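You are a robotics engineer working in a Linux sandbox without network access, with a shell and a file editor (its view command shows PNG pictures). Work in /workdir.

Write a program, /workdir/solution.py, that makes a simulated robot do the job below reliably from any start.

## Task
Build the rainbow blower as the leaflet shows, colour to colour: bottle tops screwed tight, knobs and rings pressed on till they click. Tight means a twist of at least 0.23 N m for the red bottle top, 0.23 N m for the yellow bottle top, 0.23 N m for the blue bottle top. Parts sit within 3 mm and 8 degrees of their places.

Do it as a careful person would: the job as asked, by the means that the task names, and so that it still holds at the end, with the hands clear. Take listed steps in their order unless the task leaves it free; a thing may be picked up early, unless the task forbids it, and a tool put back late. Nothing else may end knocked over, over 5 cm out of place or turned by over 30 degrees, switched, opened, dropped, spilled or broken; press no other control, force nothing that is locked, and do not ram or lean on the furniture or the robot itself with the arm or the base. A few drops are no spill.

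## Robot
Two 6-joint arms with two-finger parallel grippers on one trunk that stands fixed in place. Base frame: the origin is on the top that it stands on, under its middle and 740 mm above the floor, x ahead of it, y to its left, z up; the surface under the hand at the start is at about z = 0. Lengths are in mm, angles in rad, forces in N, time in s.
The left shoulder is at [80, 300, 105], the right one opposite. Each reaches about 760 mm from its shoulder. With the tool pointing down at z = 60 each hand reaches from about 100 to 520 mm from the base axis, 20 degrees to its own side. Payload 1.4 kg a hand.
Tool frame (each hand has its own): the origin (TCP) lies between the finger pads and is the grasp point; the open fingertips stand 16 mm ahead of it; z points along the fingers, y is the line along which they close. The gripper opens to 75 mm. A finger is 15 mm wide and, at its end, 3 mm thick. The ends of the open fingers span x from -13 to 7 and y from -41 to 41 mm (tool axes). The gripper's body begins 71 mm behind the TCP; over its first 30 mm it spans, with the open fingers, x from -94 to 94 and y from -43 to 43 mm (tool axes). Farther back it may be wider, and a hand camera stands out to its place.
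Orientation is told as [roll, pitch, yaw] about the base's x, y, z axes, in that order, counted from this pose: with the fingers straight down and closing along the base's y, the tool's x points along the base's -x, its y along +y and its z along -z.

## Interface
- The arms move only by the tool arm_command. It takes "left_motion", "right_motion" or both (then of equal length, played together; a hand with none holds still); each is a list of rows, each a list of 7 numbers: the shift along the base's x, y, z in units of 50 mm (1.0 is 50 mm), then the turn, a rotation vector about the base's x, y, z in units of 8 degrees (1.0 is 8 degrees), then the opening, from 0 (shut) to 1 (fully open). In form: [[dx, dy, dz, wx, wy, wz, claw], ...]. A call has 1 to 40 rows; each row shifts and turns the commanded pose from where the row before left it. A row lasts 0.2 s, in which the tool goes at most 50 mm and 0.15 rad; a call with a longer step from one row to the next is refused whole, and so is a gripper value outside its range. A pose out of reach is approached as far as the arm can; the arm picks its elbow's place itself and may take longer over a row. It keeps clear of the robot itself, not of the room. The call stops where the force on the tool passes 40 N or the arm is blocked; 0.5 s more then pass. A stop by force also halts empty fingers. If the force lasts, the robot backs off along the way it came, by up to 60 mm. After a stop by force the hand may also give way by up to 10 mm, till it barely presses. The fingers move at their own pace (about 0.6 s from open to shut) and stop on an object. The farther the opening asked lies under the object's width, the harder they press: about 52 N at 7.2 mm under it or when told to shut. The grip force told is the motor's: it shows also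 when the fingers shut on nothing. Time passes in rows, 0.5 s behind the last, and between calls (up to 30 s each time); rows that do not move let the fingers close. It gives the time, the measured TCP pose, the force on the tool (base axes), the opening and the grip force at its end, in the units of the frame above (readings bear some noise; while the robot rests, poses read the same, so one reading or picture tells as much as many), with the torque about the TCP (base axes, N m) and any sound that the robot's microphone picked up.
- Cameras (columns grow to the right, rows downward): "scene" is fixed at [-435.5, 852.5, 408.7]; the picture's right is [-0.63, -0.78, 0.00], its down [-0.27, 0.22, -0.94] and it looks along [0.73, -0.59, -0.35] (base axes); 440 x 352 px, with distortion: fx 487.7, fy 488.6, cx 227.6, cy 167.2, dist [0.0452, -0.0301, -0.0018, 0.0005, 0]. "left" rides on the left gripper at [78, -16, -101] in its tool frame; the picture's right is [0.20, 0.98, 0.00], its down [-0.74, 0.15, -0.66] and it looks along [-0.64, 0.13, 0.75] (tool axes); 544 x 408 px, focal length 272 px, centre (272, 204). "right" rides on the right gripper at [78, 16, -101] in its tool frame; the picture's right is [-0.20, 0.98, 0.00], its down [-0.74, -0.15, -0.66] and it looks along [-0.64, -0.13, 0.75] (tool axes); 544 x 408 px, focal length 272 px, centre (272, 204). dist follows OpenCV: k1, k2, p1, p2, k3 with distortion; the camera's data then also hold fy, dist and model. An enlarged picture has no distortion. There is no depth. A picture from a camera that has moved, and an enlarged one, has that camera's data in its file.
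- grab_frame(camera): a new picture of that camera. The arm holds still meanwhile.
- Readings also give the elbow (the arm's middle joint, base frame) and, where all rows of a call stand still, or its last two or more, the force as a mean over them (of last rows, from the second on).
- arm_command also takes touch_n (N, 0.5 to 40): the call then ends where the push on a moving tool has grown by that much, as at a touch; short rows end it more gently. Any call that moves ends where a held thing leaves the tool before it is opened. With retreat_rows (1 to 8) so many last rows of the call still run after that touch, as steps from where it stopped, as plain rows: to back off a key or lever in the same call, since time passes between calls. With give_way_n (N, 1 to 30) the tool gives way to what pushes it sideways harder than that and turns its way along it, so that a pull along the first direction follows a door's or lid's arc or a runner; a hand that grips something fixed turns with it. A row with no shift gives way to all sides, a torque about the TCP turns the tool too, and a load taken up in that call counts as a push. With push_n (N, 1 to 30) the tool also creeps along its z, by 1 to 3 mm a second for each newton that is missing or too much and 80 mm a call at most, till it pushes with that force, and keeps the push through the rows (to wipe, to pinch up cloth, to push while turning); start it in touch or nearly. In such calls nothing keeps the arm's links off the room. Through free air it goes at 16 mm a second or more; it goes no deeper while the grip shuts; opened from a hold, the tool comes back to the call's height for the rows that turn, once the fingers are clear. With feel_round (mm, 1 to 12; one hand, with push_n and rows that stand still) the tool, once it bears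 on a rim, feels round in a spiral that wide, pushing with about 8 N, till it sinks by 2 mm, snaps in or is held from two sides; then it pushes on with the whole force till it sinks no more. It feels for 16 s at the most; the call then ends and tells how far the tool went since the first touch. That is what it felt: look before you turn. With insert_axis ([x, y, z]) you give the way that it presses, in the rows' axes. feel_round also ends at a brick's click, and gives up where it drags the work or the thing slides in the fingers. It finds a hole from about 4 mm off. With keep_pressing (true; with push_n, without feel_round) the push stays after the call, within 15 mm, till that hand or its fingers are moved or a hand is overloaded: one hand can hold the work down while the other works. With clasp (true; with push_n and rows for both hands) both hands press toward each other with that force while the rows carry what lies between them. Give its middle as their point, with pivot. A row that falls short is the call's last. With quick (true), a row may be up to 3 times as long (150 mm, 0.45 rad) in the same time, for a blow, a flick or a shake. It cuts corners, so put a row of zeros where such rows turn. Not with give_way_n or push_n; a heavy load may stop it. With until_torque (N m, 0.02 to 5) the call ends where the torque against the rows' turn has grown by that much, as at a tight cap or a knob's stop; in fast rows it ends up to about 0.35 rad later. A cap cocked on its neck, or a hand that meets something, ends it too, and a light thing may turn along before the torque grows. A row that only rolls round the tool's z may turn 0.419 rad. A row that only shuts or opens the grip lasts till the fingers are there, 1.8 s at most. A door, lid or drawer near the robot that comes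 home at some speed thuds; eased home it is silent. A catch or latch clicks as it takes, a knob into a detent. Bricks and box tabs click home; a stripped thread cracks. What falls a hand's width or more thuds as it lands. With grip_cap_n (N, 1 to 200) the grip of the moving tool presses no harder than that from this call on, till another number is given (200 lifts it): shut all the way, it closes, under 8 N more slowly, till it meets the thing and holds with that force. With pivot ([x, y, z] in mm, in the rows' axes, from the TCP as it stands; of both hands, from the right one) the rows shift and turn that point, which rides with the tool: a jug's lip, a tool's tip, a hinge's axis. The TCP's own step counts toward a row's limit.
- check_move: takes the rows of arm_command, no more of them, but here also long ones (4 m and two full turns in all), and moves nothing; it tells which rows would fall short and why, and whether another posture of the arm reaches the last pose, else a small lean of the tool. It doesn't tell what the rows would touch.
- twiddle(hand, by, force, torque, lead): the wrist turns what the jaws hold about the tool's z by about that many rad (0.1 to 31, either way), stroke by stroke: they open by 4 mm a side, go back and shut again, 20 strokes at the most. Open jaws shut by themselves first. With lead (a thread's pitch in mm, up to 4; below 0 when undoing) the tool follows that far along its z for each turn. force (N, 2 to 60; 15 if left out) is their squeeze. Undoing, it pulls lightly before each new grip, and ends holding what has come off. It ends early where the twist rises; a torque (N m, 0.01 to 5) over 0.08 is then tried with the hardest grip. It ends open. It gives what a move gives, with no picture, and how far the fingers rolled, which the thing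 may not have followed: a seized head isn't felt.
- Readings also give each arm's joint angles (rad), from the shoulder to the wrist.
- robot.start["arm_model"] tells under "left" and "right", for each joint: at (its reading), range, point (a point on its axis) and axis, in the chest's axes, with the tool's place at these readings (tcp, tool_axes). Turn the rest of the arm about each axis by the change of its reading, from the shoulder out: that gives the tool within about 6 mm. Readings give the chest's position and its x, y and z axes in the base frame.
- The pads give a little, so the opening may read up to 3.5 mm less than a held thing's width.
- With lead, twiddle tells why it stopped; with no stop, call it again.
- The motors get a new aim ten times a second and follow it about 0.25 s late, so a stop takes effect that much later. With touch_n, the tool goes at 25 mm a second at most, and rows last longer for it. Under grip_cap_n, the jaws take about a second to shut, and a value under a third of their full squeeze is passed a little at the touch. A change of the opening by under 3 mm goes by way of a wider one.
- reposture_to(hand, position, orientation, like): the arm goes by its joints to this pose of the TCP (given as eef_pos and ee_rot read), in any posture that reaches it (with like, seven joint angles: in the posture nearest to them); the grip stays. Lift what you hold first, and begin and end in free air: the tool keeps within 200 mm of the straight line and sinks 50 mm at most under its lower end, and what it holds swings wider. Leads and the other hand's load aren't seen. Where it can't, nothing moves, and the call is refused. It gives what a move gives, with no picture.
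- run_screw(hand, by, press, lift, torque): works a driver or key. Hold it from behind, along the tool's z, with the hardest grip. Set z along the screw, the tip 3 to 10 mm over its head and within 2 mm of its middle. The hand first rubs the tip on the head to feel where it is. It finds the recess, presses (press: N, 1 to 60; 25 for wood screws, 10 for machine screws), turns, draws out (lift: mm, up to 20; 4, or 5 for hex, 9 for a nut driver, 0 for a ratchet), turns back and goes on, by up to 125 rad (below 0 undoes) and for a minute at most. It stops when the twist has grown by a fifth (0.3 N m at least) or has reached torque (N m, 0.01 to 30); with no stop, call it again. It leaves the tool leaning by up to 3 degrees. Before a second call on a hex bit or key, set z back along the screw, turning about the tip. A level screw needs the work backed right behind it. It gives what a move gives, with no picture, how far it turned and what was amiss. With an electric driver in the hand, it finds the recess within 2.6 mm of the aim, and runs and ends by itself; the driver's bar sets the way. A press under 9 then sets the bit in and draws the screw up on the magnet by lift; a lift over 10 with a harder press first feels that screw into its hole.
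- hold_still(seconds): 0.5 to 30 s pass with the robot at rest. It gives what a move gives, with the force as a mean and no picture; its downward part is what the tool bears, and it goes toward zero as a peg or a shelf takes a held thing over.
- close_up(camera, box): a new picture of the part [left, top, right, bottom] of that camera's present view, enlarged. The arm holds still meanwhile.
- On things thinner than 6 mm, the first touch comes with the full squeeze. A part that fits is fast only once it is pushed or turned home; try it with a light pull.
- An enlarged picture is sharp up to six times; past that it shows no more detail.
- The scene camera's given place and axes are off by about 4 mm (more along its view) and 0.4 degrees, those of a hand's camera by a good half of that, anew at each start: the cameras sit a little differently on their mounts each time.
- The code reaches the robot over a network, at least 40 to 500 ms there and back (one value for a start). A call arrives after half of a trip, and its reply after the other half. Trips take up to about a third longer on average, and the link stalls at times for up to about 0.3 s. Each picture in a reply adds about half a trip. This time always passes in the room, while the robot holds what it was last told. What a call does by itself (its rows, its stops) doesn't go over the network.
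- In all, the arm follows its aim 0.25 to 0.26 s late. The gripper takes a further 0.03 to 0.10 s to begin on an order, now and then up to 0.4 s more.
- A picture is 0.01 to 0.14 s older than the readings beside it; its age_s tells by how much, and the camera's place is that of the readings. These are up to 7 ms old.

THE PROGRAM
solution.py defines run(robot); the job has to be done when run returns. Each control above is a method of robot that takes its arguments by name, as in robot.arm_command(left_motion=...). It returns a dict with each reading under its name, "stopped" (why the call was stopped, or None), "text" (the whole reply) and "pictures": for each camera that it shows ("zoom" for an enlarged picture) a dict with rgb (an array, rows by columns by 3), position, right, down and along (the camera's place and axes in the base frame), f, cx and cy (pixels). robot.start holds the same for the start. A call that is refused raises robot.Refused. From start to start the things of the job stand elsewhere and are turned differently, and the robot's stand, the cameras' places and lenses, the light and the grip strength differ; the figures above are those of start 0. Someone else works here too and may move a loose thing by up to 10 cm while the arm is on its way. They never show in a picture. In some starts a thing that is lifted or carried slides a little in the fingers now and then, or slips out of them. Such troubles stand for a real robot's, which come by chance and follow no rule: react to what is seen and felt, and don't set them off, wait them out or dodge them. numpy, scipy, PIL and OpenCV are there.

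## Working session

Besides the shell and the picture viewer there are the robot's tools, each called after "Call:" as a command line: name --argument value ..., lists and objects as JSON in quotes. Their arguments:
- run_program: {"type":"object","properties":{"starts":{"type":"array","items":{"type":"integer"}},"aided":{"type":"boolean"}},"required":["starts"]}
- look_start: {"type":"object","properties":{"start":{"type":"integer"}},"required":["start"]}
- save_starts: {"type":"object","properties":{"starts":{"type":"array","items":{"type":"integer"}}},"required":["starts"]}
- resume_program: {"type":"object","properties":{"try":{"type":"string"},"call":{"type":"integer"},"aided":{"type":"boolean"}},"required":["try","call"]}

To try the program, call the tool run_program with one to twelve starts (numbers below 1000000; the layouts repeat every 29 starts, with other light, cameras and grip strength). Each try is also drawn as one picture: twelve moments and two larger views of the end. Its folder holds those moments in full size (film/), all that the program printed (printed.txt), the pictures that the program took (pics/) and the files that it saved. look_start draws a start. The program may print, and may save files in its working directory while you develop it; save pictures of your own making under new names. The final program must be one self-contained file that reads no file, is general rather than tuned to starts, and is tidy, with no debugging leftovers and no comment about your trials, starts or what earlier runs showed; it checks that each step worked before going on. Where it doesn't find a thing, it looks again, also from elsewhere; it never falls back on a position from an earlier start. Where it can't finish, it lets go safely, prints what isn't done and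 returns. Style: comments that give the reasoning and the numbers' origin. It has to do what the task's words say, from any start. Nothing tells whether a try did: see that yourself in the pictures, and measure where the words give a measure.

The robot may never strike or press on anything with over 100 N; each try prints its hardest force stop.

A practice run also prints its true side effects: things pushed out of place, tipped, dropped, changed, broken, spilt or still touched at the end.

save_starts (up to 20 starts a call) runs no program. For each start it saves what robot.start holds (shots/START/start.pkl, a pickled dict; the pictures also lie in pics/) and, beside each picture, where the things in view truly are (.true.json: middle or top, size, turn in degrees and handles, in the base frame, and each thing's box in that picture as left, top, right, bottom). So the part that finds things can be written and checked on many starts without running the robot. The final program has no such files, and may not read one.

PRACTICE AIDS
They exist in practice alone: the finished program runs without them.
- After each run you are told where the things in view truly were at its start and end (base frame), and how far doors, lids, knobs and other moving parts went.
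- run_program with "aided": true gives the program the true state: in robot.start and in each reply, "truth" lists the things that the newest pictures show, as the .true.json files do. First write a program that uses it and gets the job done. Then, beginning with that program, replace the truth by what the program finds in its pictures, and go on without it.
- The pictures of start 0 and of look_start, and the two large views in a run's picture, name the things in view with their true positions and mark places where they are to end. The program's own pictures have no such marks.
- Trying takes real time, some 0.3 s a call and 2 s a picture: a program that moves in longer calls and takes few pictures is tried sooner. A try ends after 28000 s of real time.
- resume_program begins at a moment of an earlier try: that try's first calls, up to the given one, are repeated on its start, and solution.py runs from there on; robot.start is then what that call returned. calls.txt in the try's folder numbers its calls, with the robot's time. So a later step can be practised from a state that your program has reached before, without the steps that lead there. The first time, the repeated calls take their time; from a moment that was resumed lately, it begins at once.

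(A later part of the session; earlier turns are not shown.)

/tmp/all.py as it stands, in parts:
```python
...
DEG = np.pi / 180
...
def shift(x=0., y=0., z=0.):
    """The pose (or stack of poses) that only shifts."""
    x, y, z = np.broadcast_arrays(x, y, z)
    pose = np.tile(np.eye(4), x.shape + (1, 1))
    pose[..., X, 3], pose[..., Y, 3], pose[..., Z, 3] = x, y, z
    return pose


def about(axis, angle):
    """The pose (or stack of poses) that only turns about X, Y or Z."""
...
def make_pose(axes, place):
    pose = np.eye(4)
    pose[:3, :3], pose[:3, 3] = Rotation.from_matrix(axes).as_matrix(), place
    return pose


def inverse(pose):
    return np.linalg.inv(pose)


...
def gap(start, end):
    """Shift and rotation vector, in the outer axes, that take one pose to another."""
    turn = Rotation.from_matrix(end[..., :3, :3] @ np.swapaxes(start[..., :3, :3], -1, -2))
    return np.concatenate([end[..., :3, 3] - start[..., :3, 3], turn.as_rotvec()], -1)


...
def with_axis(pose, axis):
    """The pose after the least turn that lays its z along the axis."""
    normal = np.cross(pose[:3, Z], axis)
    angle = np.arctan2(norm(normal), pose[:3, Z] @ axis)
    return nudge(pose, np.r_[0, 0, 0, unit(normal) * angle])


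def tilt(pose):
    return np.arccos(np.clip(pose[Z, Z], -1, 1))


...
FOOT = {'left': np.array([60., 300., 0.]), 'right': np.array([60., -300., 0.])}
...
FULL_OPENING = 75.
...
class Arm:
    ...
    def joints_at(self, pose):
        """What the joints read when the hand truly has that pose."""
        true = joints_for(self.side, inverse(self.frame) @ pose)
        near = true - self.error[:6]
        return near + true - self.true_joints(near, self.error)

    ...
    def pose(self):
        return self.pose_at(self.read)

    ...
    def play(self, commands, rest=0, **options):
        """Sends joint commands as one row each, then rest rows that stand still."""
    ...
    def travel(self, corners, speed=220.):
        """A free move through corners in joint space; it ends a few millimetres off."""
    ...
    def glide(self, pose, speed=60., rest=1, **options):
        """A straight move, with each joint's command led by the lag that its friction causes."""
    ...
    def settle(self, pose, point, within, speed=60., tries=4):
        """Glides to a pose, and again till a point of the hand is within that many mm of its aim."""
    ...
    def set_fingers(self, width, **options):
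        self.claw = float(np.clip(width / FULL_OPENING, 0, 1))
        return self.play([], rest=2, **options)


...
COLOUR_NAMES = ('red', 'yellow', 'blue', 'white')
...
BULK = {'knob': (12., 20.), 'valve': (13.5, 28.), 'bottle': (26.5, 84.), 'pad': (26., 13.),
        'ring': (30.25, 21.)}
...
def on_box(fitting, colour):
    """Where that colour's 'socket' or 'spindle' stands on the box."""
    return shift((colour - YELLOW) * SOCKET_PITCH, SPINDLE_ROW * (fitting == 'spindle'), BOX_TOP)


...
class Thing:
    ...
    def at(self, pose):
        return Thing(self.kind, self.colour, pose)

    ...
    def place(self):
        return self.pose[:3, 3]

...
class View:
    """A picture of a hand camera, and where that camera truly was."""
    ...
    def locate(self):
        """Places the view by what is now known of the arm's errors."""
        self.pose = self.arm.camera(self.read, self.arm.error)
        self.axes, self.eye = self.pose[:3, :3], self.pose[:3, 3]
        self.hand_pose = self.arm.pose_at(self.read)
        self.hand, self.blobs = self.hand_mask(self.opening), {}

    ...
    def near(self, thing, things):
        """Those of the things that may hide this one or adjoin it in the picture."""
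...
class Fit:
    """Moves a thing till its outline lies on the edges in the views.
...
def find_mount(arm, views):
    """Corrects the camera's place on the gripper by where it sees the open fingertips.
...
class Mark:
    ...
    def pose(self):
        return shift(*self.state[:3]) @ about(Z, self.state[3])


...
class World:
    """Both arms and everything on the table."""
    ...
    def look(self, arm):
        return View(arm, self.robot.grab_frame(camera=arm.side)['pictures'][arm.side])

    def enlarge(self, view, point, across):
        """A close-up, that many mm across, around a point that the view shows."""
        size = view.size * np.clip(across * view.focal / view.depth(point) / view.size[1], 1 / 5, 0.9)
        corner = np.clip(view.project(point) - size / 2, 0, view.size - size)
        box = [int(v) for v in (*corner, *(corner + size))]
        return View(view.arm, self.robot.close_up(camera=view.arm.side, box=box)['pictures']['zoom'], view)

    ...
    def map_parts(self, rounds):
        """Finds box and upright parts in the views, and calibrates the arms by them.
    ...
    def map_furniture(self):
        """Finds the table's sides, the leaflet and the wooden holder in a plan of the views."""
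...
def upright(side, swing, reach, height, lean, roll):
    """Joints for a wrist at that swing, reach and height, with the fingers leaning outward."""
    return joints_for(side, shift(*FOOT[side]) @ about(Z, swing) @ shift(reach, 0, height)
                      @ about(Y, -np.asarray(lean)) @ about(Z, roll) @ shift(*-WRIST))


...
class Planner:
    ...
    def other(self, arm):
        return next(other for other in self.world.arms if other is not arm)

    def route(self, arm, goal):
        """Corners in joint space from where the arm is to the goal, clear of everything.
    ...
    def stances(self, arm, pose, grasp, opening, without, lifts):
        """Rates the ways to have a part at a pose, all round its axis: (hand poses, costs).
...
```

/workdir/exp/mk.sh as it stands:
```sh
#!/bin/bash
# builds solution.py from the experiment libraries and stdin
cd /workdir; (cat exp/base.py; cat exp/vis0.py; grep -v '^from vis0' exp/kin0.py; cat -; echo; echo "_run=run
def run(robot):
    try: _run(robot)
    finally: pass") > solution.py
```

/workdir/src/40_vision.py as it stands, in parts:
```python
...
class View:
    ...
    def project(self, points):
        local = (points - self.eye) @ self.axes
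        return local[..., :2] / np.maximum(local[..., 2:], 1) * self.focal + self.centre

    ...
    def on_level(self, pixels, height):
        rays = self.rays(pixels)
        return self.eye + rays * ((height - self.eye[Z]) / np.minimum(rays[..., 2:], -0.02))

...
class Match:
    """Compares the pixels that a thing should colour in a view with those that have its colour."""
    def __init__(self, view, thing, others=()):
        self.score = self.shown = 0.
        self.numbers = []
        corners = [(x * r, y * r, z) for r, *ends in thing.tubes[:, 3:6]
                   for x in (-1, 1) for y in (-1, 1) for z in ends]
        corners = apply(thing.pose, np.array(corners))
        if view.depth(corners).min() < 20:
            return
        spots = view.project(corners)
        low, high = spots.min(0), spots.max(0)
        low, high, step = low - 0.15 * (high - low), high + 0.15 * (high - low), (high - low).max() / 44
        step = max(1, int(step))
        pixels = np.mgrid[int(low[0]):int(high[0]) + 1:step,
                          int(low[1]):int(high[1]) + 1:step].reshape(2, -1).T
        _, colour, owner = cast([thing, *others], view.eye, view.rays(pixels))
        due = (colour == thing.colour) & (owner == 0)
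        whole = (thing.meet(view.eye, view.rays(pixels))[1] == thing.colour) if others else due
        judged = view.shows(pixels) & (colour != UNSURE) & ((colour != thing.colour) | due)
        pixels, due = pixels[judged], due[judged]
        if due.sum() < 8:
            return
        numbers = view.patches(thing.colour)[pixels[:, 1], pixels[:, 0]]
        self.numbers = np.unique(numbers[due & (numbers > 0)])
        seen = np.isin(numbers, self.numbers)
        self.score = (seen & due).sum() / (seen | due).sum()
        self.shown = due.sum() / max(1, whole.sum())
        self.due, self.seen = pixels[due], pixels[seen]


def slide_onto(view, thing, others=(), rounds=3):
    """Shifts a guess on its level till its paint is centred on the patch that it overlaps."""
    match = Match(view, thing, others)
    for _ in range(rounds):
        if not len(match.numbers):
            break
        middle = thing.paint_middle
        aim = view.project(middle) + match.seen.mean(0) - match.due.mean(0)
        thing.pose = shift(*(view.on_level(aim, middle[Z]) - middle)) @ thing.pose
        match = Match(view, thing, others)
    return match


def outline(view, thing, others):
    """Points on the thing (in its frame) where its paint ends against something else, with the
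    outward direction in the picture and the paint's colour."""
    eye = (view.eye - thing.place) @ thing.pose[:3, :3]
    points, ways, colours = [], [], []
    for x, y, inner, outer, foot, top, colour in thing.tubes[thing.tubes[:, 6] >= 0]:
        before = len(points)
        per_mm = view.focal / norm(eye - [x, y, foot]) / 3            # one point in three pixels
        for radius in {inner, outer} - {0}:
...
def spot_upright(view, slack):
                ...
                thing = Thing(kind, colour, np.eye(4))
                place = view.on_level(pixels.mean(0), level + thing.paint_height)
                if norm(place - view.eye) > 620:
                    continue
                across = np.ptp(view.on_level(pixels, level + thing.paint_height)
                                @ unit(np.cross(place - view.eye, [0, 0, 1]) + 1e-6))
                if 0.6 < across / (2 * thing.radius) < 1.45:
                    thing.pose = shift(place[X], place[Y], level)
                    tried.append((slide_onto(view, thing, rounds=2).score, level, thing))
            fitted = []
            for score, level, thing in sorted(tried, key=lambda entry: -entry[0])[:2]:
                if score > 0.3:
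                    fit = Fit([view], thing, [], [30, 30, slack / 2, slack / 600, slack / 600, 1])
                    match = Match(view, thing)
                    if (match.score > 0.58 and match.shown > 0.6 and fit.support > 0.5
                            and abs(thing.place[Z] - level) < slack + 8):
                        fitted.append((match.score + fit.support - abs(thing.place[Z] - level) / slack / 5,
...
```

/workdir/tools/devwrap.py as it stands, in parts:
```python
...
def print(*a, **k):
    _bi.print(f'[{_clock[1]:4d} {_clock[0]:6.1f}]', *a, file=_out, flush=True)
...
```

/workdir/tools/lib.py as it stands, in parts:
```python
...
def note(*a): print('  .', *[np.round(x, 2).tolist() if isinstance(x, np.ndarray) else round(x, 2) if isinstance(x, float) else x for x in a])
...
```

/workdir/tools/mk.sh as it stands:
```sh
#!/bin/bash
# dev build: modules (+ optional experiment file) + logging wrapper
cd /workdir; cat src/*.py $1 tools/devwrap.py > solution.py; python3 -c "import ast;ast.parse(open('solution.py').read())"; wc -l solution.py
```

```bash
cd /workdir && python3 - <<'E'
p='src/40_vision.py';s=open(p).read()
old=s[s.index("def slide_onto"):s.index("def outline")]
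new='''def slide_onto(view, thing, others=(), patch=None):
    """Shifts a guess on its level till its paint is centred on a patch, or on what it overlaps."""
    match = Match(view, thing, others)
    for _ in range(3):
        patch = match.seen if patch is None else patch
        if not len(patch) or not len(match.due):
            break
        middle = thing.paint_middle
        aim = view.project(middle) + patch.mean(0) - match.due.mean(0)
        thing.pose = shift(*(view.on_level(aim, middle[Z]) - middle)) @ thing.pose
        match, patch = Match(view, thing, others), None
    return match


'''
s=s.replace(old,new)
s=s.replace("        self.numbers = []\n","        self.numbers = self.due = self.seen = []\n")
s=s.replace("slide_onto(view, thing, rounds=2).score","slide_onto(view, thing, patch=pixels).score")
open(p,'w').write(s)
E
python3 exp/surv.py view/a.png 0 3 4 7 10 12 21 2>&1 | grep -v '^left\|^right\|^   [FT]'
```

```text
start 0 28.1 29.4 (np.float64(-452.0), np.float64(948.0))
boxNone:29 0,-1; val3:4 -3,0; pad0:6 0,-2; val3:1 -4,0; pad1:9 2,-1; val3:3 -3,1; pad2:5 0,2; kno0:3 0,-1; bot0:6 -2,0; rin0:3 -2,0; kno1:10 1,-1; bot1:2 -1,-1; rin1:2 -5,0; kno2:4 -1,-2; bot2:9 1,0; rin2:4 -3,3
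start 3 30.5 31.3 (np.float64(-856.0), np.float64(552.0))
boxNone:43 1,-1; val3:9 1,0; pad0:6 1,-2; val3:6 -1,-1; pad1:6 1,-2; val3:7 -1,0; pad2:4 0,-3; bot0:3 0,-2; rin0:8 0,0; kno1:3 2,-3; bot1:4 1,-2; rin1:4 0,-1; kno2:4 1,-3; bot2:9 1,-1; rin2:5 0,1; kno0:2 0,-3
start 4 31.2 32.0 (np.float64(-748.0), np.float64(648.0))
boxNone:44 0,0; val3:7 -1,0; pad0:5 -1,-1; val3:3 -1,0; pad1:8 -1,-1; val3:9 0,0; pad2:6 0,-1; kno0:6 0,-1; bot0:10 0,-1; rin0:6 0,0; kno1:5 -1,-1; bot1:3 0,-1; rin1:4 -1,0; kno2:9 0,-1; bot2:8 0,0; rin2:5 -1,1
start 7 24.4 25.6 (np.float64(-956.0), np.float64(456.0))
boxNone:30 0,-2; pad0:5 0,-3; val3:10 0,-1; pad1:4 0,-3; val3:8 1,-1; pad2:3 0,-4; kno0:5 -1,-3; bot0:2 -1,-2; rin0:8 2,-1; kno1:4 -1,-3; bot1:4 1,-3; kno2:1 -1,-2; bot2:6 -1,-2; rin2:10 2,-2; val3:5 -2,0; rin1:5 -1,-2
start 10 29.8 30.7 (np.float64(-804.0), np.float64(600.0))
boxNone:30 0,0; val3:6 1,1; pad0:5 0,-2; val3:4 -1,0; pad1:4 -1,-1; val3:7 0,2; pad2:6 0,-1; kno0:7 1,-1; bot0:8 1,0; rin0:3 0,2; kno1:8 1,-1; bot1:9 1,0; rin1:8 1,1; kno2:5 -1,-1; bot2:9 1,0; rin2:6 1,1
start 12 28.8 29.6 (np.float64(-756.0), np.float64(648.0))
boxNone:36 0,-2; val3:4 0,0; val3:8 1,-2; pad1:6 1,-3; val3:6 -1,-1; pad2:5 -1,-3; kno0:7 -1,-1; bot0:6 2,-1; rin0:3 1,0; kno1:6 -1,-2; bot1:6 1,-3; rin1:8 0,-1; kno2:10 0,-1; bot2:9 1,-3; rin2:6 1,0; pad0:4 -1,-3
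start 21 26.1 26.9 (np.float64(-652.0), np.float64(756.0))
boxNone:25 -1,1; val3:7 -1,2; pad0:9 1,0; val3:5 1,2; pad1:6 0,-1; val3:3 0,2; pad2:5 0,0; kno0:7 0,0; bot0:8 1,1; rin0:4 1,2; kno1:9 1,1; bot1:4 1,1; rin1:6 0,1; kno2:3 0,-1; bot2:8 1,0; rin2:4 -1,2
```

```bash
cd /workdir && cat > src/70_build.py <<'E'
# ---------------------------------------------------------------------------------------------
# Building
# ---------------------------------------------------------------------------------------------

# Viewpoints of the left arm, mirrored for the right: swing, wrist's reach and height, lean, roll.
# They keep the fingertips 150 mm up, and vary every joint so that its error can be told apart.
VIEWPOINTS = [(0, 410, 350, 20, 0), (0, 380, 335, 8, 50), (0, 290, 330, 0, 105), (-50, 290, 330, 0, 100),
              (-50, 410, 350, 18, 45), (-50, 340, 325, 0, -10), (-50, 300, 330, 0, -100),
              (-10, 280, 330, 0, -100), (-20, 380, 355, 12, -45), (0, 220, 330, 0, 0)]
OUTER_VIEWPOINTS = [(35, 340, 325, 0, 10), (45, 260, 330, 0, 80)]
PARKED = VIEWPOINTS[-1]

FINGERTIP = np.array([-2., 0., -16.])      # a held part's axis runs through this point of the hand
# Fingertips' height above the part's foot, the width between the pads, the opening around it,
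# and the squeeze.
GRIPS = {'knob': (5., 23.5, 42., 40.), 'valve': (15.5, 14., 36., 25.), 'bottle': (56., 52.8, 72., 40.),
         'pad': (5., 52., 70., 20.), 'ring': (6., 60., 75., 40.)}
# Height of each part's foot over the box's top: where it first meets its seat, and when home.
SEATS = {'knob': (12., 1.), 'valve': (14., 0.), 'bottle': (14., 2.5), 'pad': (86.5, 79.), 'ring': (89., 70.)}


def viewpoint(arm, swing, reach, height, lean, roll):
    sign = np.sign(FOOT[arm.side][Y])
    return upright(arm.side, sign * swing * DEG, reach, height, lean * DEG, sign * roll * DEG)


class Builder:
    def __init__(self, robot):
        self.robot = robot
        self.world = World(robot)
        self.planner = Planner(self.world)

    def survey(self):
        world = self.world
        for arm in world.arms:
            views = [View(arm, self.robot.start['pictures'][arm.side])]
            for stop in VIEWPOINTS:
                arm.travel([viewpoint(arm, *stop)])
                views.append(world.look(arm))
            ok = find_mount(arm, views)
            note('mount', arm.side, ok, arm.mount[:3, 3] - arm.told_mount[:3, 3])
            for view in views:
                view.locate()
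            world.views += views
        world.map_parts(((40, 60), (12, 20)))
        world.map_furniture()
        for arm, side in zip(world.arms, world.sides[::-1]):
            if abs(side) > 640:
                for stop in OUTER_VIEWPOINTS:
                    arm.travel([viewpoint(arm, *stop)])
                    world.views.append(world.look(arm))
                arm.travel([viewpoint(arm, *PARKED)])
        world.map_parts(((6, 12),))
        world.map_furniture()

    def go(self, arm, joints):
        arm.travel(self.planner.route(arm, joints))

    def park(self, arm):
        goal = viewpoint(arm, *PARKED)
        if abs(arm.read - goal).max() > 0.1:
            self.go(arm, goal)

    def seat(self, part, colour, height):
        fitting = 'spindle' if part.kind == 'knob' else 'socket'
        return on_box(fitting, colour) @ shift(z=height)

    def options(self, arm, part, goal):
        height, width, opening, _ = GRIPS[part.kind]
        for lean in np.array([0, 8, 15, 22, 30, 38]) * DEG:
            grasp = shift(*FINGERTIP) @ about(Y, lean) @ shift(z=-height)
            takes, take_cost = self.planner.stances(arm, part.pose, grasp, opening, (part,), (0, 40))
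            puts, put_cost = self.planner.stances(arm, goal, grasp, width + 10, (part,), (0, 40))
            yield (take_cost.min() + put_cost.min() + 3 * (lean - 12 * DEG) ** 2, arm, grasp,
                   takes[take_cost.argmin()], puts[put_cost.argmin()])

    def sight(self, view, thing, doubt, across):
        """The thing as a close-up shows it."""
        others = [other for other in self.world.things if other is not thing]
        seen = thing.at(thing.pose)
        match = slide_onto(view, seen, view.near(seen, others))
        zoom = self.world.enlarge(view, seen.paint_middle, across)
        fit = Fit([zoom], seen, others, doubt, (3, 1.5, 1))
        note('sight', str(thing), match.score, fit.support, fit.count, gap(thing.pose, seen.pose)[:3])
        return seen

    def pick(self, arm, part, grasp, hand):
        height, width, opening, squeeze = GRIPS[part.kind]
        self.park(self.planner.other(arm))
        arm.claw = opening / FULL_OPENING
        self.go(arm, arm.joints_at(shift(z=40) @ hand))
        for lift in (10, 0):
            seen = self.sight(self.world.look(arm), part, [5, 5, 2, 0.01, 0.01, 1], 2.6 * BULK[part.kind][0] + 10)
            arm.settle(shift(*seen.place - part.place + [0, 0, lift]) @ hand, FINGERTIP, 1.2 if lift == 0 else 4)
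        arm.grasp = inverse(arm.pose) @ seen.pose
        arm.set_fingers(0, grip_cap_n=squeeze)
        note('gripped', arm.opening, arm.reply[arm.side + '_gripper_force'])
        arm.held = part
        arm.glide(shift(z=30) @ arm.pose)

    def feel_grasp(self, arm, view):
        part = arm.held
        seen = part.at(view.hand_pose @ arm.grasp)
        zoom = self.world.enlarge(view, seen.paint_middle, 2.6 * BULK[part.kind][0] + 10)
        others = [other for other in self.world.things if other is not part]
        fit = Fit([zoom], seen, others, [2, 2, 2, 0.03, 0.03, 1], (3, 1.5, 1))
        grasp = inverse(view.hand_pose) @ seen.pose
        note('grasp', str(part), fit.support, fit.count, gap(arm.grasp, grasp) / [1, 1, 1, DEG, DEG, DEG], grasp[:3, 3])
        arm.grasp = grasp

    def sight_box(self, view):
        box = self.world.box
        seen = box.at(box.pose)
        others = [p for p in self.world.parts if p is not view.arm.held]
        if view.arm.held:
            others.append(view.arm.held.at(view.hand_pose @ view.arm.grasp))
        fit = Fit([view], seen, others, [5, 5, 3, 0.01, 0.01, 0.02], (8, 4, 2))
        note('box', fit.support, fit.count, gap(box.pose, seen.pose) / [1, 1, 1, DEG, DEG, DEG])
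        return seen

    def align(self, arm, colour, hand):
        part = arm.held
        entry = SEATS[part.kind][0]
        goal = hand @ arm.grasp
        self.go(arm, arm.joints_at(shift(z=entry - SEATS[part.kind][1] + 22) @ hand))
        for lift in (8, 4, 4):
            view = self.world.look(arm)
            self.feel_grasp(arm, view)
            box = self.sight_box(view)
            seat = box.pose @ self.seat(part, colour, entry + lift)
            now = arm.pose @ arm.grasp
            note('off', (inverse(seat) @ now)[:3, 3], tilt(inverse(seat) @ now) / DEG)
            aim = make_pose(with_axis(now, seat[:3, Z])[:3, :3], seat[:3, 3])
            arm.settle(aim @ inverse(arm.grasp), arm.grasp[:3, 3], 0.6)
        return box


E
cat > exp/e2.py <<'E'
def tr(robot,part):
    for t in robot.truth or []:
        if t['name'].endswith(str(part).split()[-1]) and (part.kind=='valve' or t['name'].startswith(COLOUR_NAMES[part.colour])):
            if part.kind!='valve' or t['centre'][2]>20: note('   TRUE',t['name'],t['centre'],t['tilt'],t['foot_top_z'],t['yaw'])
def status(B,arm,box,part,colour,tag):
    r=arm.reply;rel=inverse(box.pose@B.seat(part,colour,0))@arm.pose@arm.grasp
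    note(tag,rel[:3,3],np.array(r[arm.side+'_force']),np.array(r[arm.side+'_torque']),r['stopped'],[l for l in r['text'].split('\n') if not l.startswith(('left','right','chest','time'))])
def run(robot):
    B=Builder(robot);B.survey();W=B.world
    note([str(p) for p in W.parts])
    for kind in ('knob','valve'):
      done=0
      for part in [p for p in W.parts if p.kind==kind]:
        colour=part.colour if kind!='valve' else done
        goal=W.box.pose@B.seat(part,colour,SEATS[kind][1])
        cost,arm,grasp,take,put=min((o for a in W.arms for o in B.options(a,part,goal)),key=lambda o:o[0])
        print(part,cost,arm.side,round(tilt(grasp)/DEG),part.place.round())
        if not np.isfinite(cost): continue
        B.pick(arm,part,grasp,take)
        box=B.align(arm,colour,put)
        v=W.look(arm);tr(robot,part);W.enlarge(v,(arm.pose@arm.grasp)[:3,3],60)
        status(B,arm,box,part,colour,'before')
        for k in range(8):
            arm.glide(shift(z=-4)@arm.pose,speed=15,rest=2) if k==0 else arm.play([hand_joints(arm,-3)],rest=2)
            status(B,arm,box,part,colour,'down')
            if arm.reply['stopped'] or arm.reply[arm.side+'_force'][2]>(28 if kind=='knob' else 8): break
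        v=W.look(arm);tr(robot,part);B.feel_grasp(arm,v);box=B.sight_box(v);status(B,arm,box,part,colour,'in')
        arm.set_fingers(GRIPS[kind][1]+14)
        part.pose=goal;arm.held=None
        arm.glide(shift(z=40)@arm.pose)
        v=W.look(arm);tr(robot,part)
        done+=1
        if done==2: break
def hand_joints(arm,dz):
    return arm.command+arm.joints_at(shift(z=dz)@arm.pose)-arm.read
E
tools/mk.sh exp/e2.py
```

```text
1354 solution.py
```

Call:
run_program --starts '[0,10,12]' --aided true

```text
start 0: the program ran to its end; ended at 252 s after 224 calls; force stops 0; side effects: none; picture: runs/012_start0/film.png
truly, at the start (base frame, mm): air box middle [309.0, 223.0, 23.0], turned -94.0 degrees; check valve middle [152.0, 439.0, 14.0], turned -10.0 degrees; red terry pad middle [261.0, -152.0, 7.0], turned 54.0 degrees; check valve middle [135.0, 576.0, 14.0], turned 124.0 degrees; yellow terry pad middle [421.0, -127.0, 7.0], turned -45.0 degrees; check valve middle [343.0, 529.0, 14.0], turned 175.0 degrees; blue terry pad middle [540.0, 328.0, 7.0], turned 107.0 degrees; red tap knob middle [189.0, -19.0, 10.0], turned -176.0 degrees; red bottle top middle [174.0, 278.0, 42.0], turned -159.0 degrees; red clamp ring middle [335.0, 436.0, 11.0], turned -141.0 degrees; yellow tap knob middle [317.0, -59.0, 10.0], turned -84.0 degrees; yellow bottle top middle [124.0, 31.0, 42.0], turned 133.0 degrees; yellow clamp ring middle [67.0, 481.0, 11.0], turned 15.0 degrees; blue tap knob middle [110.0, -39.0, 10.0], turned 144.0 degrees; blue bottle top middle [484.0, 31.0, 42.0], turned 80.0 degrees; blue clamp ring middle [422.0, 543.0, 11.0], turned 27.0 degrees
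truly, at the end (base frame, mm): air box middle [309.0, 234.0, 23.0], turned -91.0 degrees; check valve middle [152.0, 439.0, 14.0], turned -10.0 degrees; red terry pad middle [261.0, -152.0, 7.0], turned 54.0 degrees; check valve middle [331.0, 244.0, 46.0], turned 62.0 degrees; yellow terry pad middle [421.0, -127.0, 7.0], turned -45.0 degrees; check valve middle [374.0, 604.0, 14.0], turned 171.0 degrees; blue terry pad middle [540.0, 328.0, 7.0], turned 107.0 degrees; red tap knob middle [274.0, 340.0, 42.0], turned -84.0 degrees; red bottle top middle [174.0, 278.0, 42.0], turned -159.0 degrees; red clamp ring middle [335.0, 436.0, 11.0], turned -141.0 degrees; yellow tap knob middle [317.0, -59.0, 10.0], turned -84.0 degrees; yellow bottle top middle [124.0, 31.0, 42.0], turned 133.0 degrees; yellow clamp ring middle [67.0, 481.0, 11.0], turned 15.0 degrees; blue tap knob middle [270.0, 150.0, 42.0], turned -165.0 degrees; blue bottle top middle [484.0, 31.0, 42.0], turned 80.0 degrees; blue clamp ring middle [422.0, 543.0, 11.0], turned 27.0 degrees
real 247 cpu 20 sim 252 calls 224

start 10: the program ran to its end; ended at 220 s after 140 calls; force stops 0; side effects: none; picture: runs/012_start10/film.png
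truly, at the start (base frame, mm): air box middle [225.0, -76.0, 23.0], turned 141.0 degrees; check valve middle [470.0, 95.0, 14.0], turned -86.0 degrees; red terry pad middle [408.0, -434.0, 7.0], turned -7.0 degrees; check valve middle [109.0, 114.0, 14.0], turned 70.0 degrees; yellow terry pad middle [305.0, -457.0, 7.0], turned 177.0 degrees; check valve middle [228.0, 238.0, 14.0], turned -78.0 degrees; blue terry pad middle [338.0, -330.0, 7.0], turned -133.0 degrees; red tap knob middle [554.0, -231.0, 10.0], turned 93.0 degrees; red bottle top middle [433.0, 38.0, 42.0], turned 87.0 degrees; red clamp ring middle [321.0, 353.0, 11.0], turned 166.0 degrees; yellow tap knob middle [477.0, -284.0, 10.0], turned -3.0 degrees; yellow bottle top middle [549.0, -169.0, 42.0], turned -75.0 degrees; yellow clamp ring middle [401.0, 151.0, 11.0], turned 7.0 degrees; blue tap knob middle [178.0, -426.0, 10.0], turned 109.0 degrees; blue bottle top middle [535.0, 152.0, 42.0], turned 65.0 degrees; blue clamp ring middle [264.0, 123.0, 11.0], turned -6.0 degrees
truly, at the end (base frame, mm): air box middle [225.0, -76.0, 23.0], turned 141.0 degrees; check valve middle [470.0, 95.0, 14.0], turned -86.0 degrees; red terry pad middle [408.0, -434.0, 7.0], turned -7.0 degrees; check valve middle [109.0, 114.0, 14.0], turned 70.0 degrees; yellow terry pad middle [305.0, -457.0, 7.0], turned 177.0 degrees; check valve middle [228.0, 238.0, 14.0], turned -78.0 degrees; blue terry pad middle [338.0, -330.0, 7.0], turned -133.0 degrees; red tap knob middle [342.0, -103.0, 42.0], turned 80.0 degrees; red bottle top middle [433.0, 38.0, 42.0], turned 87.0 degrees; red clamp ring middle [321.0, 353.0, 11.0], turned 166.0 degrees; yellow tap knob middle [256.0, -54.0, 42.0], turned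 43.0 degrees; yellow bottle top middle [549.0, -169.0, 42.0], turned -75.0 degrees; yellow clamp ring middle [401.0, 151.0, 11.0], turned 7.0 degrees; blue tap knob middle [178.0, -426.0, 10.0], turned 109.0 degrees; blue bottle top middle [535.0, 152.0, 42.0], turned 65.0 degrees; blue clamp ring middle [264.0, 123.0, 11.0], turned -6.0 degrees
    B.pick(arm,part,grasp,take)
    ~~~~~~^^^^^^^^^^^^^^^^^^^^^
  File "solution.py", line 1237, in pick
    arm.settle(shift(*seen.place - part.place + [0, 0, lift]) @ hand, FINGERTIP, 1.2 if lift == 0 else 4)
    ~~~~~~~~~~^^^^^^^^^^^^^^^^^^^^^^^^^^^^^^^^^^^^^^^^^^^^^^^^^^^^^^^^^^^^^^^^^^^^^^^^^^^^^^^^^^^^^^^^^^^
  File "solution.py", line 300, in settle
    self.glide(pose, speed)
    ~~~~~~~~~~^^^^^^^^^^^^^
  File "solution.py", line 292, in glide
    raise Trouble(f'the {self.side} arm would have to go beyond its reach')
<run_path>.Trouble: the right arm would have to go beyond its reach

real 206 cpu 22 sim 219 calls 140

start 12: the program ran to its end; ended at 284 s after 227 calls; force stops 0; side effects: none; picture: runs/012_start12/film.png
truly, at the start (base frame, mm): air box middle [198.0, -124.0, 23.0], turned 179.0 degrees; check valve middle [93.0, 183.0, 14.0], turned -67.0 degrees; check valve middle [512.0, 14.0, 14.0], turned 22.0 degrees; yellow terry pad middle [556.0, -311.0, 7.0], turned 174.0 degrees; check valve middle [255.0, -17.0, 14.0], turned -15.0 degrees; blue terry pad middle [346.0, -313.0, 7.0], turned -169.0 degrees; red tap knob middle [195.0, -259.0, 10.0], turned -52.0 degrees; red bottle top middle [531.0, 233.0, 42.0], turned 67.0 degrees; red clamp ring middle [295.0, 357.0, 11.0], turned -149.0 degrees; yellow tap knob middle [333.0, -425.0, 10.0], turned -87.0 degrees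; yellow bottle top middle [526.0, -84.0, 42.0], turned 174.0 degrees; yellow clamp ring middle [269.0, 98.0, 11.0], turned 131.0 degrees; blue tap knob middle [364.0, 42.0, 10.0], turned 103.0 degrees; blue bottle top middle [532.0, -174.0, 42.0], turned -39.0 degrees; blue clamp ring middle [268.0, 201.0, 11.0], turned -48.0 degrees; bottle top holder middle [445.0, -50.0, 11.0], turned -90.0 degrees
truly, at the end (base frame, mm): air box middle [198.0, -124.0, 23.0], turned 179.0 degrees; check valve middle [93.0, 183.0, 14.0], turned -67.0 degrees; red terry pad middle [228.0, -441.0, 7.0], turned 13.0 degrees; check valve middle [303.0, -147.0, 46.0], turned 26.0 degrees; yellow terry pad middle [556.0, -311.0, 7.0], turned 174.0 degrees; check valve middle [207.0, -146.0, 46.0], turned -32.0 degrees; blue terry pad middle [346.0, -313.0, 7.0], turned -169.0 degrees; red tap knob middle [303.0, -88.0, 42.0], turned 4.0 degrees; red bottle top middle [531.0, 233.0, 42.0], turned 67.0 degrees; red clamp ring middle [295.0, 357.0, 11.0], turned -149.0 degrees; yellow tap knob middle [333.0, -425.0, 10.0], turned -87.0 degrees; yellow bottle top middle [526.0, -84.0, 42.0], turned 174.0 degrees; yellow clamp ring middle [269.0, 98.0, 11.0], turned 131.0 degrees; blue tap knob middle [113.0, -86.0, 42.0], turned 136.0 degrees; blue bottle top middle [532.0, -174.0, 42.0], turned -39.0 degrees; blue clamp ring middle [268.0, 201.0, 11.0], turned -48.0 degrees
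real 271 cpu 21 sim 283 calls 227
```

```bash
cd /workdir && grep -v settle runs/012_start12/out.txt | cut -c1-220 | head -90; grep settle runs/012_start12/out.txt | head -30 | cut -c1-200
```

```text
[  20   28.2]   . mount left True [-0.62, -0.32, 4.22]
[  40   56.8]   . mount right True [-2.46, 0.28, 2.32]
[  50   89.0]   . ['red knob', 'red bottle top', 'red clamp ring', 'blue clamp ring', 'check valve', 'check valve', 'check valve', 'yellow clamp ring', 'blue knob', 'yellow terry pad', 'yellow bottle top', 'blue terry pa
[  50   89.0] red knob 3.589551677929134 right 8 [ 194. -261.   -0.]
[  53   96.5]   . sight red knob 0.97 0.65 105 [2.42, -0.06, 0.77]
[  56   98.9]   . sight red knob 0.96 0.01 2 [4.07, -0.4, 0.21]
[  61  106.1]   . gripped 23.0 36.2
[  65  110.5]   . grasp red knob 0.54 35 [-0.14, 0.96, 0.44, 2.52, -0.62, 16.1] [-3.6, -0.86, -22.1]
[  65  110.5]   . box 1.0 253 [2.58, 2.56, -0.55, 0.03, -0.28, 0.11]
[  65  110.5]   . off [2.38, 5.46, 12.25] 0.69
[  71  116.2]   . grasp red knob 0.23 14 [-0.52, 0.17, 0.64, -1.99, -0.11, -13.19] [-4.13, -0.69, -21.46]
[  71  116.2]   . box 0.98 246 [2.43, 3.06, -0.22, 0.03, -0.36, 0.17]
[  71  116.2]   . off [-0.54, -1.23, 4.32] 0.4
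[  77  121.7]   . grasp red knob 0.0 0 [-0.03, 0.03, -0.03, -0.18, -0.02, -1.01] [-4.16, -0.66, -21.5]
[  77  121.7]   . box 1.0 251 [2.39, 3.27, -0.46, 0.05, -0.36, 0.17]
[  77  121.7]   . off [-0.44, -3.59, 1.27] 0.63
[  82  127.2]   .    TRUE red tap knob [302.0, -88.0, 58.0] 1 [47.0, 68.0] 5.0
[  83  127.2]   . before [-0.55, 1.01, 15.84] [0.3, 1.1, -0.5] [0.01, 0.01, -0.02] None []
[  84  129.5]   . down [-1.55, 1.26, 9.22] [-1.7, 0.2, -0.2] [-0.02, -0.03, 0.02] None []
[  85  130.9]   . down [-1.47, 1.06, 8.31] [0.3, 0.0, 2.1] [-0.05, 0.01, -0.01] None []
[  86  132.2]   . down [-1.43, 0.83, 5.7] [0.4, -0.2, 0.6] [-0.06, 0.02, 0.01] None []
[  87  133.6]   . down [-1.52, 0.85, 2.83] [-0.3, 0.2, 1.5] [-0.04, 0.04, 0.03] None []
[  88  134.9]   . down [-1.84, 0.9, 0.41] [0.1, 0.3, 1.7] [-0.05, 0.01, -0.05] None []
[  89  136.3]   . down [-1.84, 0.53, -0.74] [0.6, 0.4, 4.4] [0.06, -0.01, -0.05] None ['heard: snap']
[  90  137.6]   . down [-1.79, 0.41, -0.89] [0.5, 1.5, 6.6] [-0.02, 0.04, 0.0] None []
[  91  139.0]   . down [-1.79, 0.4, -1.19] [0.2, 0.5, 8.9] [-0.02, -0.02, 0.03] None []
[  92  139.0]   .    TRUE red tap knob [303.0, -88.0, 42.0] 0 [32.0, 52.0] 4.0
[  93  139.0]   . grasp red knob 0.58 26 [0.15, -0.09, 0.1, -0.66, -0.08, -2.99] [-4.01, -0.75, -21.4]
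[  93  139.0]   . box 0.98 271 [3.28, 2.77, -1.64, -0.18, -0.43, -0.21]
[  93  139.0]   . in [-0.73, -0.61, 0.22] [0.2, 0.5, 8.9] [-0.02, -0.02, 0.03] None []
[  96  142.9]   .    TRUE red tap knob [303.0, -89.0, 42.0] 0 [32.0, 52.0] 4.0
[  96  142.9] blue knob 4.5732128715214735 right 15 [364.  41.   0.]
[  99  145.3]   . sight blue knob 0.96 0.59 91 [0.93, 3.29, 0.03]
[ 102  147.6]   . sight blue knob 0.96 0.45 69 [0.82, 3.42, 0.28]
[ 107  154.8]   . gripped 22.8 36.2
[ 111  159.0]   . grasp blue knob 0.83 57 [0.98, 0.48, 1.7, 2.02, -1.55, 8.38] [-4.1, -0.57, -17.64]
[ 111  159.0]   . box 0.96 447 [1.9, 5.21, 0.68, 0.47, -0.37, 0.35]
[ 111  159.0]   . off [-1.52, 4.93, 17.67] 0.46
[ 117  164.6]   . grasp blue knob 0.8 40 [-0.01, 0.16, -0.09, -0.31, -0.65, -2.04] [-4.11, -0.41, -17.72]
[ 117  164.6]   . box 0.97 439 [2.3, 4.88, 0.19, 0.45, -0.25, 0.02]
[ 117  164.6]   . off [0.9, 1.79, 3.55] 0.3
[ 123  170.1]   . grasp blue knob 0.8 40 [0.09, -0.0, -0.03, -0.21, -0.36, 0.35] [-4.02, -0.41, -17.75]
[ 123  170.1]   . box 0.97 434 [2.15, 5.98, 0.59, 0.44, -0.43, 0.31]
[ 123  170.1]   . off [0.2, 1.51, 0.44] 0.37
[ 128  175.6]   .    TRUE blue tap knob [111.0, -87.0, 56.0] 3 [45.0, 67.0] 137.0
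[ 129  175.6]   . before [1.64, 1.64, 15.18] [-0.2, 0.0, 1.4] [-0.04, 0.0, 0.01] None []
[ 130  177.9]   . down [-0.18, 0.4, 12.95] [0.7, -0.9, 3.3] [-0.07, 0.02, -0.01] None []
[ 131  179.3]   . down [-0.18, 0.75, 10.04] [-0.3, -0.1, 1.4] [-0.07, -0.03, 0.02] None []
[ 132  180.7]   . down [-0.28, 0.7, 5.55] [-0.8, -0.4, 1.2] [-0.01, 0.0, -0.01] None []
[ 133  182.1]   . down [-0.02, 0.7, 2.38] [-0.7, -0.7, 1.6] [-0.05, -0.02, 0.02] None []
[ 134  183.4]   . down [-0.73, 0.43, 0.73] [0.9, -1.8, 3.7] [0.11, 0.04, -0.03] None ['heard: snap']
[ 135  184.8]   . down [-0.48, 0.42, 0.52] [0.0, -0.5, 6.5] [-0.02, 0.04, 0.0] None []
[ 136  186.1]   . down [-0.66, 0.62, 0.42] [-0.1, -0.4, 9.2] [-0.09, 0.06, 0.01] None []
[ 137  187.5]   . down [-0.57, 0.62, 0.32] [-0.8, -0.1, 11.4] [-0.06, -0.1, -0.02] None []
[ 138  187.5]   .    TRUE blue tap knob [113.0, -86.0, 42.0] 2 [32.0, 53.0] 136.0
[ 139  187.5]   . grasp blue knob 0.89 62 [-0.01, -0.02, 0.17, -1.42, -0.73, -5.04] [-4.03, -0.43, -17.58]
[ 139  187.5]   . box 0.98 433 [1.72, 5.35, -0.47, 0.45, -0.22, 0.08]
[ 139  187.5]   . in [-0.66, 0.39, 1.18] [-0.8, -0.1, 11.4] [-0.06, -0.1, -0.02] None []
[ 142  191.4]   .    TRUE blue tap knob [113.0, -86.0, 42.0] 0 [32.0, 52.0] 136.0
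[ 142  191.4] check valve 4.260425771706182 right 30 [512.  12.  -0.]
[ 145  195.3]   . sight check valve 0.92 0.93 83 [2.69, 1.63, 0.87]
[ 148  197.6]   . sight check valve 0.94 0.98 56 [3.2, 1.51, 0.66]
[ 152  204.3]   . gripped 12.9 25.8
[ 156  208.4]   . grasp check valve 0.91 31 [1.22, -0.62, 0.81, -4.63, -0.95, -7.46] [-7.36, -0.3, -28.76]
[ 156  208.4]   . box 0.95 218 [3.08, 0.88, 1.3, 0.02, -0.44, -0.03]
[ 156  208.4]   . off [1.77, 0.77, 11.97] 0.43
[ 159  210.6]   . grasp check valve 0.97 32 [-0.03, -0.16, -0.0, 1.92, -0.52, 3.46] [-7.38, -0.46, -28.76]
[ 159  210.6]   . box 0.96 242 [2.6, 1.51, 0.83, 0.0, -0.35, 0.15]
[ 159  210.6]   . off [-0.41, 0.63, 4.79] 0.68
[ 165  216.1]   . grasp check valve 1.0 32 [-0.01, 0.06, -0.02, 1.62, -0.57, 3.11] [-7.4, -0.4, -28.78]
[ 165  216.1]   . box 0.95 247 [3.25, 1.14, 1.34, 0.02, -0.32, -0.01]
[ 165  216.1]   . off [0.21, -0.09, 1.4] 0.87
[ 170  221.6]   .    TRUE check valve [302.0, -148.0, 64.0] 2 [49.0, 78.0] 26.0
[ 171  221.6]   . before [0.41, 0.4, 16.97] [-1.0, 0.0, 0.9] [0.01, 0.01, 0.0] None []
[ 172  223.9]   . down [0.27, 1.46, 12.66] [0.0, 0.5, 1.6] [-0.05, 0.01, -0.01] None []
[ 173  225.3]   . down [-0.53, 1.08, 10.29] [-1.0, 0.4, 1.3] [-0.03, 0.06, -0.01] None []
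[ 174  226.6]   . down [-0.64, 0.94, 6.67] [-0.2, 0.9, 0.6] [0.0, 0.05, -0.04] None []
[ 175  228.0]   . down [-0.72, 0.72, 4.05] [-0.9, 0.8, 0.5] [-0.03, 0.03, -0.01] None []
[ 176  229.4]   . down [-0.97, 0.95, 1.13] [-0.5, 0.7, 1.6] [-0.03, 0.03, 0.01] None []
[ 177  230.7]   . down [-1.08, 0.68, -0.42] [-0.3, 0.2, 1.7] [0.02, 0.07, 0.0] None []
[ 178  232.1]   . down [-1.04, -0.16, -0.56] [-0.6, -0.8, 6.6] [-0.1, 0.05, 0.0] None []
[ 179  233.4]   . down [-1.14, -0.03, -0.74] [-2.5, -0.3, 7.8] [-0.1, 0.03, -0.06] None []
[ 180  233.4]   .    TRUE check valve [304.0, -147.0, 46.0] 1 [32.0, 61.0] 26.0
[ 181  233.4]   . grasp check valve 0.0 0 [0.0, 0.0, -0.0, 0.0, 0.0, -0.0] [-7.4, -0.4, -28.78]
[ 181  233.4]   . box 0.94 259 [3.25, 1.38, 0.03, -0.03, -0.27, -0.06]
[ 181  233.4]   . in [-1.11, 0.15, 0.66] [-2.5, -0.3, 7.8] [-0.1, 0.03, -0.06] None []
[ 184  237.3]   .    TRUE check valve [303.0, -147.0, 46.0] 0 [32.0, 60.0] 26.0
[ 184  237.3] check valve 4.294467875455979 right 8 [254. -18.  -0.]
[ 187  240.3]   . sight check valve 0.93 1.0 117 [2.35, 3.09, -0.09]
[ 190  242.7]   . sight check valve 0.93 0.92 104 [1.86, 4.24, -0.08]
[  54   98.9]   . settle [2.96, 0.2, 0.34] [-2.4, 9.93, -5.69, -7.65, -0.83, 1.01] [6.56, 10.93, 8.61, -10.82, -8.07, -5.95]
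[  57  100.9]   . settle [1.73, 1.49, 1.83] [2.21, -19.15, 0.2, -0.8, 1.98, -10.86] [0.76, 7.78, 8.81, -11.63, -6.08, -0.81]
[  58  102.0]   . settle [-1.29, -1.6, -1.33] [-3.19, 10.87, 0.93, 0.94, -2.83, 9.09] [5.57, 2.65, 9.74, -10.68, 1.08, -7.72]
[  59  103.2]   . settle [2.6, 2.35, 2.37] [2.15, -10.71, -5.5, -0.98, 6.19, -8.22] [-0.28, 7.94, 4.24, -0.6, -2.73, 0.07]
[  60  104.4]   . settle [-0.9, -1.58, -1.7] [-0.67, 8.52, 3.28, -2.56, -5.04, 8.06] [7.06, 0.47, -4.47, -14.18, 2.23, -7.88]
[  66  112.7]   . settle [2.34, 2.69, -0.35] [1.58, -2.05, 2.99, -16.35, 0.97, 6.42] [1.8, 10.63, -1.51, -4.8, 7.42, -1.69]
[  67  113.9]   . settle [-0.91, -0.09, -0.39] [0.65, 0.48, 1.12, 1.34, -0.93, -11.24] [2.44, -4.88, -0.39, -3.46, 6.49, 3.07]
[  68  115.0]   . settle [0.59, 0.79, -0.38] [-0.45, -0.63, 2.03, -5.81, 3.72, 8.33] [1.99, -5.51, 1.65, 2.73, 1.14, -4.6]
[  69  116.2]   . settle [-0.82, -2.13, -0.23] [-0.71, -0.24, 1.53, 6.03, -4.84, -3.13] [1.28, -5.75, 3.17, -3.24, 6.3, 8.26]
[  72  118.2]   . settle [-0.46, 1.56, -0.42] [2.05, 3.61, -2.6, -0.41, 3.46, -3.69] [-3.51, 13.86, 0.57, -3.64, -0.24, 4.57]
[  73  119.3]   . settle [1.34, -0.84, 1.32] [-0.89, -1.02, -4.17, 3.47, -4.5, 8.9] [3.6, 12.84, -15.6, -0.18, 5.26, -2.53]
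[  74  120.5]   . settle [-0.43, 2.07, -1.38] [2.67, -0.53, 5.87, -10.78, 4.25, -4.28] [-1.73, -3.69, -9.72, 1.04, -0.5, 9.19]
[  75  121.7]   . settle [-0.47, -3.77, -1.08] [-6.36, 0.59, 4.13, 6.3, -1.33, 4.43] [-0.08, -3.1, 6.4, -4.66, 8.17, -2.39]
[  78  123.7]   . settle [1.23, 2.76, 1.01] [4.28, -1.75, -2.63, -7.27, -3.42, -10.65] [-3.8, 10.56, 3.77, 0.07, 4.75, 2.96]
[  79  124.9]   . settle [-1.45, -1.28, -0.74] [0.7, -1.71, 5.24, 1.61, 1.39, 8.36] [4.9, -7.15, -2.99, -10.31, -3.86, -4.68]
[  80  126.0]   . settle [0.46, 0.34, 0.65] [-1.05, -0.82, -1.73, -0.09, -1.32, -10.32] [3.84, -7.97, 7.28, 1.6, 4.81, 1.0]
[  81  127.2]   . settle [-0.54, 1.02, 0.16] [3.01, -0.8, 0.21, -1.21, 3.88, 11.0] [-0.09, -8.77, -4.51, 0.39, -1.31, -4.0]
[ 100  147.6]   . settle [0.92, -0.45, 0.33] [-2.58, -9.17, 14.18, -14.29, 1.76, 3.94] [1.64, 6.78, 4.45, -1.8, -2.91, -0.64]
[ 103  149.6]   . settle [0.17, 1.98, 1.58] [1.8, -0.41, -5.26, 0.05, 0.06, -6.83] [-4.56, -9.63, -0.82, -1.75, 7.15, 8.53]
[ 104  150.7]   . settle [0.68, -2.12, -0.47] [-2.82, -1.43, 3.95, 0.5, -2.93, 1.95] [0.62, -11.06, -8.87, -1.25, 4.22, -5.52]
[ 105  151.9]   . settle [-1.98, 0.97, -0.48] [4.77, -1.33, 3.97, -2.16, -1.54, -6.95] [-2.61, -12.39, 7.1, -3.4, -7.33, 3.54]
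[ 106  153.1]   . settle [-0.63, -2.23, 0.96] [-1.52, 0.07, -4.81, 13.74, -0.15, 5.22] [3.87, -12.31, 2.29, -1.66, -7.47, -7.24]
[ 112  161.2]   . settle [1.63, -2.26, 1.11] [-3.87, 3.67, -7.87, 15.97, -4.9, 3.95] [0.78, 8.08, 5.67, -5.0, 4.68, 1.19]
[ 113  162.3]   . settle [-0.7, 2.45, 2.42] [5.12, -6.86, -3.93, -3.43, -4.61, -16.3] [-2.1, 1.22, -10.25, 3.57, -9.93, 0.9]
[ 114  163.5]   . settle [-0.09, -2.75, -2.41] [-3.45, 4.46, 5.47, 3.7, 6.37, 14.7] [2.44, -10.32, -4.79, -4.73, -3.56, -0.4]
[ 115  164.6]   . settle [-0.1, 1.57, 0.68] [3.72, -2.51, -0.44, -5.01, -5.57, -11.28] [-1.84, 3.17, 6.78, 2.26, 0.87, 4.32]
[ 118  166.7]   . settle [-1.16, -0.92, -0.78] [-2.47, 3.91, -0.18, 3.68, 8.53, 0.25] [-4.31, 7.08, 6.6, -6.06, -0.6, 4.57]
[ 119  167.8]   . settle [-0.79, 2.11, 0.82] [7.93, -0.12, -2.86, -4.25, -3.82, -1.81] [-4.38, 6.97, 3.74, 1.69, 5.57, 2.76]
[ 120  169.0]   . settle [-0.07, -0.66, 0.35] [-0.33, -0.73, -0.97, 3.74, 2.98, 10.56] [3.29, 6.23, -9.23, -6.57, -1.44, -2.68]
[ 121  170.1]   . settle [0.83, 0.96, -0.53] [-6.99, 0.85, 1.71, -6.16, 2.95, -5.71] [-3.69, -8.18, -7.52, -0.73, 11.51, 7.61]
```

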